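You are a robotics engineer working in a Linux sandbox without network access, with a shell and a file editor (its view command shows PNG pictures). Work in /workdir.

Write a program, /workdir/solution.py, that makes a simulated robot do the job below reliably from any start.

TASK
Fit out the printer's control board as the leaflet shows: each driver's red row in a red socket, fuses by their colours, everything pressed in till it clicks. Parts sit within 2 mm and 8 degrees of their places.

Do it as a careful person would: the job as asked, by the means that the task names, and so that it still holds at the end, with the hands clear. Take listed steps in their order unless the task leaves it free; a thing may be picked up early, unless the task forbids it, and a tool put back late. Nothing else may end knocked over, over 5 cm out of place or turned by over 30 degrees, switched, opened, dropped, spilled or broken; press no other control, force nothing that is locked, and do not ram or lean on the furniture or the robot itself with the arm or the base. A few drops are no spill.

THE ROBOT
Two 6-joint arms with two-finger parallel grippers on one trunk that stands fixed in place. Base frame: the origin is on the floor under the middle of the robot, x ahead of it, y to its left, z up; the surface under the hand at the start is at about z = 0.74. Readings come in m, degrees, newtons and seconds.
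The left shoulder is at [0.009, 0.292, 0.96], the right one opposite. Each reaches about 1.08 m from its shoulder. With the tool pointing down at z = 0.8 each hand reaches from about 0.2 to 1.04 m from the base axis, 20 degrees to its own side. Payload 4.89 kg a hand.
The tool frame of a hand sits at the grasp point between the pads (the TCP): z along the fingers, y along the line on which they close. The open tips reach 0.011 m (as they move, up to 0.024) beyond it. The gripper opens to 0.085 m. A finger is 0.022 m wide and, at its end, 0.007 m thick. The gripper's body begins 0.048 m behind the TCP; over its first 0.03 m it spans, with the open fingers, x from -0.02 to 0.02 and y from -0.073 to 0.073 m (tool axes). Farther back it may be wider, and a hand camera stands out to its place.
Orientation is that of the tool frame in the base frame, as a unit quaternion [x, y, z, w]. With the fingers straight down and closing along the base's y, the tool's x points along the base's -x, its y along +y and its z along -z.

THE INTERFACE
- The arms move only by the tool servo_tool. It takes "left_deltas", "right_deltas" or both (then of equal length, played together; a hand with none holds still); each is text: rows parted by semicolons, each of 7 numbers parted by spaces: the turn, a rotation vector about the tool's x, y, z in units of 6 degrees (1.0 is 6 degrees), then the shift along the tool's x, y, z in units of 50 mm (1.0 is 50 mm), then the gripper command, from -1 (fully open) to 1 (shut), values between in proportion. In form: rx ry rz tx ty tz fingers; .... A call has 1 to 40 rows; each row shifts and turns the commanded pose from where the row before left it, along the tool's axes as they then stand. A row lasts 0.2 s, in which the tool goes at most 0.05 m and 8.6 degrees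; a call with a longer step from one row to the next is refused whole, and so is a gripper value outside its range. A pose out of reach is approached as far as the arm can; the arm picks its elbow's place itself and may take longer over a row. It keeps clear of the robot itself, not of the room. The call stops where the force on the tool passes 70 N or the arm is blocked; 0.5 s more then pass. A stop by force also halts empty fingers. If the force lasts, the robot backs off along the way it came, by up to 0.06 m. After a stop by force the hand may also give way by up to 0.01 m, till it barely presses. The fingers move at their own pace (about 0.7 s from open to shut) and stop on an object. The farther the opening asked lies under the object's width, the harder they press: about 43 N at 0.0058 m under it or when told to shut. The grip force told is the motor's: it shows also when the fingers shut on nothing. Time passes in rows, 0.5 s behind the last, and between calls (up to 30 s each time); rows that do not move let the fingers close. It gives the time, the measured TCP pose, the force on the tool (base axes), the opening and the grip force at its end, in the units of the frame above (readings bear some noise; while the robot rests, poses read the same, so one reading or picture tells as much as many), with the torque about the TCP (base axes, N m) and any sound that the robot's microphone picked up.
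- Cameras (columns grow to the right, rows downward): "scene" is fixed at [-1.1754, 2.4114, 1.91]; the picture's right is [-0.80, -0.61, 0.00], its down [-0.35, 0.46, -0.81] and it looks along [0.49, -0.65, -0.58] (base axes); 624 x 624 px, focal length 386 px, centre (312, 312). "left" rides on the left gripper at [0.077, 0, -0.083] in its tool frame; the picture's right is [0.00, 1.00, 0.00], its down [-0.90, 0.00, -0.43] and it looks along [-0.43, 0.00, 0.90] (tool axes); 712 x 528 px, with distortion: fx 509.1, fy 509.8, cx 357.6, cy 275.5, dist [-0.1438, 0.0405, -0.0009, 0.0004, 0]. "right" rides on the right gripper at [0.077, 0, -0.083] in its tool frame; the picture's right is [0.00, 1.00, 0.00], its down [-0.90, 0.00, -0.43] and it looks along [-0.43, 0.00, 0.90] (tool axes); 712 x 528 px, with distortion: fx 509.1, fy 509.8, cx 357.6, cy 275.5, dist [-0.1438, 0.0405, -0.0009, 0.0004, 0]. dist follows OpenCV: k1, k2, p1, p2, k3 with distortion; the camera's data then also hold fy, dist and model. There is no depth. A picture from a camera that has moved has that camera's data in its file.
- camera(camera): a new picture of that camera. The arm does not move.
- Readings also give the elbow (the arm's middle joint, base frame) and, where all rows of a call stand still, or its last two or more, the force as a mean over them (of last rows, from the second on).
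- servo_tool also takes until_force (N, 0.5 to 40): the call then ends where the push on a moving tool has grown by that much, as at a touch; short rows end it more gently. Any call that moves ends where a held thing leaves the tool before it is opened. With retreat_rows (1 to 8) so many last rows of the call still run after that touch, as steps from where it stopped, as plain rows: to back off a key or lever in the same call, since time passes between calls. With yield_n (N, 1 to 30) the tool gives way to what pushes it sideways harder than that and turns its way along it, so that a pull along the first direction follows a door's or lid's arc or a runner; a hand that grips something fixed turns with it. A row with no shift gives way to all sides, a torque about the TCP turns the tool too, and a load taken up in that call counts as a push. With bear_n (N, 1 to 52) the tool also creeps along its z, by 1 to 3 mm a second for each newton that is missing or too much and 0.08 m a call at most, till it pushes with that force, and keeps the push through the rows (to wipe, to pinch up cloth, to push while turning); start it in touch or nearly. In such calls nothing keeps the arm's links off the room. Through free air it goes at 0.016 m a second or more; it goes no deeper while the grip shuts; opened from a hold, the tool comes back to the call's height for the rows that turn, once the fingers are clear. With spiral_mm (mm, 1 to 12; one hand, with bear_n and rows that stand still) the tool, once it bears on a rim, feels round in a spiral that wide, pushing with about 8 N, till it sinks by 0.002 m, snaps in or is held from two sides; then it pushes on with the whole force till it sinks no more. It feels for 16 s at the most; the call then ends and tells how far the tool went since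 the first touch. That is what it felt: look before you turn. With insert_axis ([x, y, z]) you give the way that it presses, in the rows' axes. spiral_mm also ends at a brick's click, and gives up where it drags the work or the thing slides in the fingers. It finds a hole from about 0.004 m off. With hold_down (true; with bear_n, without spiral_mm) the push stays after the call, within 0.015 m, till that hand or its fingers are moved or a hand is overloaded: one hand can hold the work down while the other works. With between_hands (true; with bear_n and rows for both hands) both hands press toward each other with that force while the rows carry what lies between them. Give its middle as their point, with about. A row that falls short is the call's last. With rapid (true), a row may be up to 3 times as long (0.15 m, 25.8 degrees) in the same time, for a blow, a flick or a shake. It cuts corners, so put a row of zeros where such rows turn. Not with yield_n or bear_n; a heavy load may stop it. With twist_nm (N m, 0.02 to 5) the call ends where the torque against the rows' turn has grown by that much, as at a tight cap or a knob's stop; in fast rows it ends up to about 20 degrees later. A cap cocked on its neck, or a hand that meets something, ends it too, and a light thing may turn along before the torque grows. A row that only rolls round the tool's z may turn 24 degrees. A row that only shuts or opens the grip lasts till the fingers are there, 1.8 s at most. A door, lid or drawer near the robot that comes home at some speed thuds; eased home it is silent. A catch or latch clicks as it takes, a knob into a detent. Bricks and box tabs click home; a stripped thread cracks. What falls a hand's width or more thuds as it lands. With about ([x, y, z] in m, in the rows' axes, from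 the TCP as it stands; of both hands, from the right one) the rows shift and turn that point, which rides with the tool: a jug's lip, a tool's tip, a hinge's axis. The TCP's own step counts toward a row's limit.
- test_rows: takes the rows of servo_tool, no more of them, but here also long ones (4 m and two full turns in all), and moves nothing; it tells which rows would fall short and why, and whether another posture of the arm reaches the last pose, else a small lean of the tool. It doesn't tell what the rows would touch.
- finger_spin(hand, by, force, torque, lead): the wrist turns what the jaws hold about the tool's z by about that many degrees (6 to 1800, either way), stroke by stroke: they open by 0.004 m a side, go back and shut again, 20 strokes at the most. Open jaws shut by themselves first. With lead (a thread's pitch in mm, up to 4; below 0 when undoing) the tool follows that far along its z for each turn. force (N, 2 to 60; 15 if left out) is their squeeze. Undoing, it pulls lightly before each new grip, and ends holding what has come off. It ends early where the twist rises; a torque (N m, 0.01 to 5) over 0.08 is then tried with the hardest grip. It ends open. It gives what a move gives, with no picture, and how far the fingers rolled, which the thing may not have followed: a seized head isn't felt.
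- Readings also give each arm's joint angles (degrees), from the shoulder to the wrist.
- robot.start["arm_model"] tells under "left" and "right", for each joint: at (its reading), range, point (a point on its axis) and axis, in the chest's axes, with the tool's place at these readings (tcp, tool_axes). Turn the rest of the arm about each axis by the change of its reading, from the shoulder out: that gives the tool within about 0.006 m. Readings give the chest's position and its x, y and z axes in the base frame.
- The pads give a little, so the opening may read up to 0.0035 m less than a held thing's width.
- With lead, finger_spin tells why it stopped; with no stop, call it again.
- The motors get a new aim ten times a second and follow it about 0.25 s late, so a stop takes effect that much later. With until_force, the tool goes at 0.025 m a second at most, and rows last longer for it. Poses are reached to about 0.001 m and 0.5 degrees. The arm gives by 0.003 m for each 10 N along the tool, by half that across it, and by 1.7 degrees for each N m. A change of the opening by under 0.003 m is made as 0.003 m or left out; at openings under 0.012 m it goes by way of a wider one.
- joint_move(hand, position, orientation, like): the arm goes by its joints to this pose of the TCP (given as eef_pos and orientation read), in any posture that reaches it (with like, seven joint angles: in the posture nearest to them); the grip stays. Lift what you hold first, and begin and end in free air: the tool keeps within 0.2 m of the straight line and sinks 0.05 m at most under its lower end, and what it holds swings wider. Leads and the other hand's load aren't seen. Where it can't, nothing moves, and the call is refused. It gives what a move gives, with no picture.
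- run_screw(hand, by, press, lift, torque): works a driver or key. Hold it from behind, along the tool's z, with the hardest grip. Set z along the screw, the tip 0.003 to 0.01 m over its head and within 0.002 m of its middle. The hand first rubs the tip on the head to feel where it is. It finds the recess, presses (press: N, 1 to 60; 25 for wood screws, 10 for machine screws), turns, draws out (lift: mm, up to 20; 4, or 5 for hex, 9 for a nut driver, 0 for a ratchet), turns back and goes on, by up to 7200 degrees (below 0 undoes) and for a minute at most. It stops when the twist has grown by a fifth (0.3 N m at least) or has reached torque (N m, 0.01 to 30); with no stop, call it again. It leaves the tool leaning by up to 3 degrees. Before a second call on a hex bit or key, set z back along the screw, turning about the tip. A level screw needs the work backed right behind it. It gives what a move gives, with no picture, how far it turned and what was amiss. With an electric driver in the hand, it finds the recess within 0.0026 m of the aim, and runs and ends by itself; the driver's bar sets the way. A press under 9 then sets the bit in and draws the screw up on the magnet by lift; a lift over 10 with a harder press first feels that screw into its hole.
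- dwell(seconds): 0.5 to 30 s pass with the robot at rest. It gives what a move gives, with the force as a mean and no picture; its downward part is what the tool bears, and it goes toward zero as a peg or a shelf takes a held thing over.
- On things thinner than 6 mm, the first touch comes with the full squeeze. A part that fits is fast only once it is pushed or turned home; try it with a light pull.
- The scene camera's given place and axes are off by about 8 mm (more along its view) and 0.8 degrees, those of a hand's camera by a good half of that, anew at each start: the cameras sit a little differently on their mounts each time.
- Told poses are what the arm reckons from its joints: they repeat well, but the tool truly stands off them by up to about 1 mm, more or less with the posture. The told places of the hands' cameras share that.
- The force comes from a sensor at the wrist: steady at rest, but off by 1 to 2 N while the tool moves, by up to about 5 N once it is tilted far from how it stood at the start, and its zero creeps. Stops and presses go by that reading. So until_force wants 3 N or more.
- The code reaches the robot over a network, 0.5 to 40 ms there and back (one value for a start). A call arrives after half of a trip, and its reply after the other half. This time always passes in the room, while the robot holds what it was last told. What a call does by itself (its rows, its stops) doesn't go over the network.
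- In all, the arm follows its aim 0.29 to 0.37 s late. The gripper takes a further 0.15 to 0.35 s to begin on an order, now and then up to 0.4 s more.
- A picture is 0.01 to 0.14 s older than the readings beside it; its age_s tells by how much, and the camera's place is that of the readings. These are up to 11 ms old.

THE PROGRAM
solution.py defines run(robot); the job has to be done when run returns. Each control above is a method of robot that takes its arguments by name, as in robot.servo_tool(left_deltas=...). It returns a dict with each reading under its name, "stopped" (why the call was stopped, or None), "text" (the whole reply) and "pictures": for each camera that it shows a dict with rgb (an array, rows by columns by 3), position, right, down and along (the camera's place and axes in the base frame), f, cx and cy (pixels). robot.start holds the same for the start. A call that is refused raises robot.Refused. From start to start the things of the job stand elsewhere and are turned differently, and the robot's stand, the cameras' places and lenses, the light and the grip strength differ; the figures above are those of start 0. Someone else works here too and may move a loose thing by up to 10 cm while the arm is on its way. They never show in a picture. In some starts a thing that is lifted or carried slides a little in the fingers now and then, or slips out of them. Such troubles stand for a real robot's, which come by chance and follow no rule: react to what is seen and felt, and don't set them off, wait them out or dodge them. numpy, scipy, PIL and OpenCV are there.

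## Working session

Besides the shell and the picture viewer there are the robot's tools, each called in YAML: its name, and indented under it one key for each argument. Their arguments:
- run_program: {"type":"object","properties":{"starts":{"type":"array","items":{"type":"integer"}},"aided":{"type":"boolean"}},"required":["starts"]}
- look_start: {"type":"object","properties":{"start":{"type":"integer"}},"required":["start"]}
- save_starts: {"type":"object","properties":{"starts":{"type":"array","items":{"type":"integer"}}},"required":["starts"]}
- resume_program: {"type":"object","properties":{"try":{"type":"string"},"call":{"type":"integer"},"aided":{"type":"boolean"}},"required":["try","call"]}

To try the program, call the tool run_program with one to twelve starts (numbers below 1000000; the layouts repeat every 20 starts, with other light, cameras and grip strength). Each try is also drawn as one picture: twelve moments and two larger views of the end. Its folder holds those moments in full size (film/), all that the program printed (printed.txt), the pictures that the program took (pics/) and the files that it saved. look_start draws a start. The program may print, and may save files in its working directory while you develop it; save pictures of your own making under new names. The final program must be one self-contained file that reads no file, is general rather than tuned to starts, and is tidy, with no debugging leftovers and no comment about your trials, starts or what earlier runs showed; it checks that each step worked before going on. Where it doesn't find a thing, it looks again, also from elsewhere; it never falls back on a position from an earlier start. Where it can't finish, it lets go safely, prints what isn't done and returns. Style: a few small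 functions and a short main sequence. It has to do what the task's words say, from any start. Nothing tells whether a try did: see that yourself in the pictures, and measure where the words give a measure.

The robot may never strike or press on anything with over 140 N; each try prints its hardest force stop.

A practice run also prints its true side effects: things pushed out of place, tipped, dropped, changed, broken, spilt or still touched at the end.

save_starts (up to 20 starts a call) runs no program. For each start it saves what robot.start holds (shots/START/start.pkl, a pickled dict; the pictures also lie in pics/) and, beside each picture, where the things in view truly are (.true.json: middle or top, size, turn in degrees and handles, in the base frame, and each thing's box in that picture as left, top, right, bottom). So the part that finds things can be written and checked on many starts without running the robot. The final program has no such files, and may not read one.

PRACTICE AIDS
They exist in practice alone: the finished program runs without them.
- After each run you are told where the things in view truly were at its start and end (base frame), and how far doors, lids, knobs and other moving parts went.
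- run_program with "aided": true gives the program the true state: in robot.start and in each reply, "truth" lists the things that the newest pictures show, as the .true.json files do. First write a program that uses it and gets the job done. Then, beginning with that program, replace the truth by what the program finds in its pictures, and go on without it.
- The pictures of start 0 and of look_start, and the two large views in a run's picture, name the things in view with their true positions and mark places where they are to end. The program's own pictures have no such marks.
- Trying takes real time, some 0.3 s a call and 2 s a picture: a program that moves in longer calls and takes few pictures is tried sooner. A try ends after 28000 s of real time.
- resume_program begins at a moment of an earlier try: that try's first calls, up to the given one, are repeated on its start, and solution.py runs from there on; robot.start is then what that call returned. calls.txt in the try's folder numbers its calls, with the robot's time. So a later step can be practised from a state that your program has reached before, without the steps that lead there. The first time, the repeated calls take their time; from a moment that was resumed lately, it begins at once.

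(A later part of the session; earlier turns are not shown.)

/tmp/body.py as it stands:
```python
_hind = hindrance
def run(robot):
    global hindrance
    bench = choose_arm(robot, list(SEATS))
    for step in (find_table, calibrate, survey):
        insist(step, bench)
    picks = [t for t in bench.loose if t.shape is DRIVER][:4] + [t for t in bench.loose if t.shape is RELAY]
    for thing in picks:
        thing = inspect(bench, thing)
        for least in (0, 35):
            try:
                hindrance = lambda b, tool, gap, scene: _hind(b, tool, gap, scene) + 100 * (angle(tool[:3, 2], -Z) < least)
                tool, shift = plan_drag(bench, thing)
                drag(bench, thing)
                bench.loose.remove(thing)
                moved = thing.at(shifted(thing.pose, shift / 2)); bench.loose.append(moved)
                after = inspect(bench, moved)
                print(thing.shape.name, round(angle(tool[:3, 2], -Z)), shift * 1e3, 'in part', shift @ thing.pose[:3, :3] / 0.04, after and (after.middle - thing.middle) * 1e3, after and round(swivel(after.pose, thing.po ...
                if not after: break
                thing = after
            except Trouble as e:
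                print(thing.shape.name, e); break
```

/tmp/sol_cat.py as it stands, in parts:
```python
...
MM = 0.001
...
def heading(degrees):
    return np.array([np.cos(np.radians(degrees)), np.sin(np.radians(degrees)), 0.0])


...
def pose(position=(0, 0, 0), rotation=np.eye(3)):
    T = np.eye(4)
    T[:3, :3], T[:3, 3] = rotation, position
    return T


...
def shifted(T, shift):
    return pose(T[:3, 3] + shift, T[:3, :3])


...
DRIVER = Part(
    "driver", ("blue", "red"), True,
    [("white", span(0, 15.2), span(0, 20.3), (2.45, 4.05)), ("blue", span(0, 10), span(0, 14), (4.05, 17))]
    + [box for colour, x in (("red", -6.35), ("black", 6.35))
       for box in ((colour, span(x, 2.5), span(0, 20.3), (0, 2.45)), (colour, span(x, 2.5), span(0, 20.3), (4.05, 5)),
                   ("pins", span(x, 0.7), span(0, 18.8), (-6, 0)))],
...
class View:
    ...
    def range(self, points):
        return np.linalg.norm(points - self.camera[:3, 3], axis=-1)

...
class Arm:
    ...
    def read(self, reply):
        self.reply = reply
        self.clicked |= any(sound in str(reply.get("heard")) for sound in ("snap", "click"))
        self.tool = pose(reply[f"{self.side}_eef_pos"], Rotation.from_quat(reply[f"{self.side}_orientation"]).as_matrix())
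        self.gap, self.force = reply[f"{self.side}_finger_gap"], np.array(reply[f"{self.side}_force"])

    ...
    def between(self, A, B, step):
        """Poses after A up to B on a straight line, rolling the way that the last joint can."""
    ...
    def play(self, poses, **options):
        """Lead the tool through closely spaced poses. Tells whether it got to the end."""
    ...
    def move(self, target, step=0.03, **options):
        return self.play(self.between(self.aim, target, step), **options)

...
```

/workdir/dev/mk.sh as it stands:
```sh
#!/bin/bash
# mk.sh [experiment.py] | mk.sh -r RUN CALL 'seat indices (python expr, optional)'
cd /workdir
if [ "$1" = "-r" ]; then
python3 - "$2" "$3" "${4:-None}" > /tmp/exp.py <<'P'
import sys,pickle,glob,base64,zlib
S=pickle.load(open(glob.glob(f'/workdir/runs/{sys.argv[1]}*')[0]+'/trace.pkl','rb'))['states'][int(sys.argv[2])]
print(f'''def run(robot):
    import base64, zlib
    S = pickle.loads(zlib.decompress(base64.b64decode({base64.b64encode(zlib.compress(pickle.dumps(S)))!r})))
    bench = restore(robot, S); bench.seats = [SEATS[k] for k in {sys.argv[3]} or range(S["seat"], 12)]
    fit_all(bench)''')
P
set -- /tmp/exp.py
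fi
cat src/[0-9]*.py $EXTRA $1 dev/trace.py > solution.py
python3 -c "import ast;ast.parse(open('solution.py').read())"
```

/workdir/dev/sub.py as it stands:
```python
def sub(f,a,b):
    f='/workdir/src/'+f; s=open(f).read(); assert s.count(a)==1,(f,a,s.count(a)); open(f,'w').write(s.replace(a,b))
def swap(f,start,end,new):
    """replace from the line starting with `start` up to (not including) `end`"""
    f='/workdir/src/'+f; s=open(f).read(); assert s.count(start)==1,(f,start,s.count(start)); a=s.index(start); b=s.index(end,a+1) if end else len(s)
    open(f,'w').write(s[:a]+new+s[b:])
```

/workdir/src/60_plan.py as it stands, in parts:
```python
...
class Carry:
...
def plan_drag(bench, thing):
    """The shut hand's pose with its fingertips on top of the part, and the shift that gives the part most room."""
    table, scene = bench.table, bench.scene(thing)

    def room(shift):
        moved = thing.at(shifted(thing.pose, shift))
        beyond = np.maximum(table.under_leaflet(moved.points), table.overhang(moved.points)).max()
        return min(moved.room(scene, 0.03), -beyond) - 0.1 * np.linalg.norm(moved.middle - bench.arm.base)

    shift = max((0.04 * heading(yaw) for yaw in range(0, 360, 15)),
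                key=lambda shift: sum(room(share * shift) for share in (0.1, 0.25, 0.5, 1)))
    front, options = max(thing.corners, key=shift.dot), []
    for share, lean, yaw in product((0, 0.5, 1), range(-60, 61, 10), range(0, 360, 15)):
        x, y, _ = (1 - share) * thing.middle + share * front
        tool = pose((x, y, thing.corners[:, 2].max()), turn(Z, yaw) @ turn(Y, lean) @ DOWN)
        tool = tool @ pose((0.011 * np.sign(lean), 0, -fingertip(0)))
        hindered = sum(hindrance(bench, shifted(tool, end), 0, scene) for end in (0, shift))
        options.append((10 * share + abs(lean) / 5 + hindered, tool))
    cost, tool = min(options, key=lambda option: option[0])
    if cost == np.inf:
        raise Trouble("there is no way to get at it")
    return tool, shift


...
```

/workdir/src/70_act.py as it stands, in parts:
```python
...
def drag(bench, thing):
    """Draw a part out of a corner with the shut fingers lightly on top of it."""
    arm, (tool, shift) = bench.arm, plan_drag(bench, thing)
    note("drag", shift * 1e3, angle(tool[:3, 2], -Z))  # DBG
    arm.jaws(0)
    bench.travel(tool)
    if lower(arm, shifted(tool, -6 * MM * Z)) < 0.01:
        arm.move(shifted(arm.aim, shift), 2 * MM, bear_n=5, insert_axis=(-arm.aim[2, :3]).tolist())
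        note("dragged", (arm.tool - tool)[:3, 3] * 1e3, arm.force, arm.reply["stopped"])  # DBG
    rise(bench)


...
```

run_program:
  starts: [3]
  aided: true

```text
start 3: the program ran to its end; ended at 545 s after 202 calls; force stops 0; side effects: none; picture: runs/055_start3/film.png
truly, at the start (base frame, m): control unit middle [0.836, -0.156, 0.786], turned -81.0 degrees; stepper driver middle [0.736, 0.0, 0.747], turned 63.0 degrees; stepper driver middle [0.657, 0.013, 0.747], turned -158.0 degrees; stepper driver middle [0.926, 0.012, 0.747], turned 93.0 degrees; stepper driver middle [0.729, 0.047, 0.747], turned -67.0 degrees; stepper driver middle [0.793, -0.002, 0.751], turned 83.0 degrees; red fuse middle [0.903, -0.345, 0.742], turned 77.0 degrees; blue fuse middle [0.725, -0.384, 0.742], turned -133.0 degrees; yellow fuse middle [0.894, -0.43, 0.742], turned 131.0 degrees; relay middle [0.686, -0.475, 0.748], turned -178.0 degrees; terminal plug middle [0.77, -0.491, 0.746], turned -164.0 degrees; fan mount middle [0.655, -0.134, 0.747], turned -101.0 degrees; red tape gun middle [0.816, 0.209, 0.769], turned 10.0 degrees; fuse rack middle [0.802, -0.32, 0.745], turned -90.0 degrees; shipping carton right bottom flap middle [0.7, 0.415, 0.744], turned to -0.0 degrees (shut 90.0, open 0.0)
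truly, at the end (base frame, m): control unit middle [0.836, -0.156, 0.786], turned -81.0 degrees; stepper driver middle [0.744, 0.01, 0.747], turned 88.0 degrees; stepper driver middle [0.657, 0.016, 0.747], turned -150.0 degrees; stepper driver middle [0.926, 0.012, 0.747], turned 93.0 degrees; stepper driver middle [0.74, 0.035, 0.75], turned -14.0 degrees; stepper driver middle [0.83, -0.008, 0.751], turned 87.0 degrees; red fuse middle [0.903, -0.345, 0.742], turned 77.0 degrees; blue fuse middle [0.725, -0.384, 0.742], turned -133.0 degrees; yellow fuse middle [0.894, -0.43, 0.742], turned 131.0 degrees; relay middle [0.647, -0.437, 0.748], turned -178.0 degrees; terminal plug middle [0.77, -0.491, 0.746], turned -164.0 degrees; fan mount middle [0.655, -0.134, 0.747], turned -101.0 degrees; fuse rack middle [0.802, -0.32, 0.745], turned -90.0 degrees; shipping carton left bottom flap middle [0.7, 0.625, 0.748], turned to 0.0 degrees (shut 90.0, open 0.0); shipping carton front bottom flap middle [0.696, 0.595, 0.742], turned to 0.0 degrees (shut 90.0, open 0.0)
truly, parts that move: shipping carton right bottom flap turns from 90 (shut) to 0 (open) degrees: -0 at the start, -0 to -0 on the way, -0 at the end; shipping carton left bottom flap turns from 90 (shut) to 0 (open) degrees: 0 at the start, 0 to 0 on the way, 0 at the end; shipping carton front bottom flap turns from 90 (shut) to 0 (open) degrees: 0 at the start, 0 to 0 on the way, 0 at the end; shipping carton back bottom flap turns from 90 (shut) to 0 (open) degrees: 0 at the start, 0 to 0 on the way, 0 at the end; shipping carton back wall turns from 90 (shut) to 0 (open) degrees: 178 at the start, 178 to 178 on the way, 178 at the end; shipping carton back top flap turns from 90 (shut) to 0 (open)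 degrees: 0 at the start, 0 to 0 on the way, 0 at the end; shipping carton right wall turns from 90 (shut) to 0 (open) degrees: 2 at the start, 2 to 2 on the way, 2 at the end; shipping carton right top flap turns from 90 (shut) to 0 (open) degrees: -0 at the start, -0 to -0 on the way, -0 at the end
[58] driver 0 [-34.64  20.     0.  ] in part [-0.17  0.59 -0.79] [-8.57 -7.74 -0.03] 7
[76] driver 40 [-28.28  28.28   0.  ] in part [-0.18  0.47 -0.86] None None
[100] driver 0 [-10.35 -38.64   0.  ] in part [-0.2   0.2  -0.96] [-2.58  9.71  0.01] 19
[112] driver 40 [-20.   -34.64   0.  ] in part [-0.19 -0.38 -0.91] [9.77 1.25 0.97] 6
[130] driver 0 [-20.   -34.64   0.  ] in part [ 0.16 -0.61  0.77] [ 0.51 -2.63 -0.  ] 1
[142] driver 40 [-20.   -34.64   0.  ] in part [ 0.16 -0.62  0.76] [0.17 4.91 0.01] 9
[160] driver 0 [ 38.64 -10.35   0.  ] in part [-0.15 -0.99 -0.  ] [33.16 -5.74  0.01] 0
[172] driver 40 [-38.64 -10.35   0.  ] in part [-0.37  0.93  0.  ] [ 4.87 -0.04  0.02] 4
[190] relay 0 [-40.   0.   0.] in part [ 1.   -0.    0.04] [-39.53  -0.65  -0.  ] 1
[202] relay 40 [ 0. 40.  0.] in part [-0.02  0.    1.  ] [ 0.82 39.5  -0.04] 0
[202] cpu 153.018
```

```bash
cd /workdir && python3 - <<'E'
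exec(open('dev/sub.py').read())
sub('70_act.py','''        arm.move(shifted(arm.aim, shift), 2 * MM, bear_n=5, insert_axis=(-arm.aim[2, :3]).tolist())
''','''        pressing = shifted(arm.aim, -1.5 * MM * Z)
        arm.play([pressing] + arm.between(pressing, shifted(pressing, shift), 3 * MM), until_force=15)
''')
sub('60_plan.py','''    shift = max((0.04 * heading(yaw) for yaw in range(0, 360, 15)),
                key=lambda shift: sum(room(share * shift) for share in (0.1, 0.25, 0.5, 1)))
''','''    ways = [heading(yaw) for yaw in range(0, 360, 15)]
    ways = [way for way in ways if thing.shape is not DRIVER or abs(way @ thing.pose[:3, 2]) < 0.15]
    shift = 40 * MM * max(ways, key=lambda way: sum(room(far * MM * way) for far in (4, 10, 20, 40)))
''')
sub('60_plan.py','''and the shift that gives the part most room."""''','''and the shift that gives the part most room.

    A lying driver would only rock if it were drawn across its top edge.
    """''')
E
dev/mk.sh /tmp/body.py
```

```text
(no output)
```

run_program:
  starts: [3]
  aided: true

```text
start 3: the program ran to its end; ended at 494 s after 190 calls; force stops 0; side effects: none; picture: runs/056_start3/film.png
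truly, at the start (base frame, m): control unit middle [0.836, -0.156, 0.786], turned -81.0 degrees; stepper driver middle [0.736, 0.0, 0.747], turned 63.0 degrees; stepper driver middle [0.657, 0.013, 0.747], turned -158.0 degrees; stepper driver middle [0.926, 0.012, 0.747], turned 93.0 degrees; stepper driver middle [0.729, 0.047, 0.747], turned -67.0 degrees; stepper driver middle [0.793, -0.002, 0.751], turned 83.0 degrees; red fuse middle [0.903, -0.345, 0.742], turned 77.0 degrees; blue fuse middle [0.725, -0.384, 0.742], turned -133.0 degrees; yellow fuse middle [0.894, -0.43, 0.742], turned 131.0 degrees; relay middle [0.686, -0.475, 0.748], turned -178.0 degrees; terminal plug middle [0.77, -0.491, 0.746], turned -164.0 degrees; fan mount middle [0.655, -0.134, 0.747], turned -101.0 degrees; red tape gun middle [0.816, 0.209, 0.769], turned 10.0 degrees; fuse rack middle [0.802, -0.32, 0.745], turned -90.0 degrees; shipping carton right bottom flap middle [0.7, 0.415, 0.744], turned to -0.0 degrees (shut 90.0, open 0.0)
truly, at the end (base frame, m): control unit middle [0.836, -0.156, 0.786], turned -81.0 degrees; stepper driver middle [0.737, 0.0, 0.747], turned 50.0 degrees; stepper driver middle [0.658, 0.007, 0.747], turned -167.0 degrees; stepper driver middle [0.926, 0.012, 0.747], turned 93.0 degrees; stepper driver middle [0.727, 0.045, 0.747], turned -81.0 degrees; stepper driver middle [0.797, 0.03, 0.747], turned -107.0 degrees; red fuse middle [0.903, -0.345, 0.742], turned 77.0 degrees; blue fuse middle [0.725, -0.384, 0.742], turned -133.0 degrees; yellow fuse middle [0.894, -0.43, 0.742], turned 131.0 degrees; relay middle [0.646, -0.435, 0.748], turned -178.0 degrees; terminal plug middle [0.77, -0.491, 0.746], turned -164.0 degrees; fan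 mount middle [0.655, -0.134, 0.747], turned -101.0 degrees; fuse rack middle [0.802, -0.32, 0.745], turned -90.0 degrees; shipping carton left bottom flap middle [0.7, 0.625, 0.748], turned to 0.0 degrees (shut 90.0, open 0.0); shipping carton front bottom flap middle [0.696, 0.595, 0.742], turned to 0.0 degrees (shut 90.0, open 0.0)
truly, parts that move: shipping carton right bottom flap turns from 90 (shut) to 0 (open) degrees: -0 at the start, -0 to -0 on the way, -0 at the end; shipping carton left bottom flap turns from 90 (shut) to 0 (open) degrees: 0 at the start, 0 to 0 on the way, 0 at the end; shipping carton front bottom flap turns from 90 (shut) to 0 (open) degrees: 0 at the start, 0 to 0 on the way, 0 at the end; shipping carton back bottom flap turns from 90 (shut) to 0 (open) degrees: 0 at the start, 0 to 0 on the way, 0 at the end; shipping carton back wall turns from 90 (shut) to 0 (open) degrees: 178 at the start, 178 to 178 on the way, 178 at the end; shipping carton back top flap turns from 90 (shut) to 0 (open) degrees: 0 at the start, 0 to 0 on the way, 0 at the end; shipping carton right wall turns from 90 (shut) to 0 (open) degrees: 2 at the start, 2 to 2 on the way, 2 at the end; shipping carton right top flap turns from 90 (shut) to 0 (open) degrees: -0 at the start, -0 to -0 on the way, -0 at the end
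[58] driver 0 [ 34.64 -20.     0.  ] in part [-0.01  1.   -0.06] [16.7  -7.09  2.42] 89
[70] driver 40 [-38.64  10.35   0.  ] in part [-1.    0.02 -0.09] [-15.25   7.64  -2.4 ] 87
[88] driver 0 [-10.35  38.64   0.  ] in part [-0.03  0.99 -0.12] [ 0.32 -8.37  0.01] 8
[100] driver 40 [-10.35  38.64   0.  ] in part [0.   1.   0.02] [0.9  1.95 0.01] 1
[118] driver 0 [ 0. 40.  0.] in part [ 0.99  0.12 -0.  ] [ 5.27 29.22 -4.18] 103
[130] driver 40 [ 38.64 -10.35   0.  ] in part [ 0.03 -0.99 -0.11] [-0.37  2.55  0.  ] 9
[148] driver 0 [-38.64 -10.35   0.  ] in part [-0.03  0.99 -0.14] [-16.56  -7.1    2.4 ] 89
[160] driver 40 [34.64 20.    0.  ] in part [-1.    0.02 -0.06] [15.3   4.72 -2.39] 88
[178] relay 0 [-40.   0.   0.] in part [ 1.   -0.    0.03] [-40.41  -0.08   0.11] 1
[190] relay 40 [ 0. 40.  0.] in part [-0.03  0.    1.  ] [ 0.71 39.88 -0.1 ] 1
[190] cpu 133.271
```

```bash
cd /workdir && cp -r src bak/src_057
dev/mk.sh
```

```text
(no output)
```

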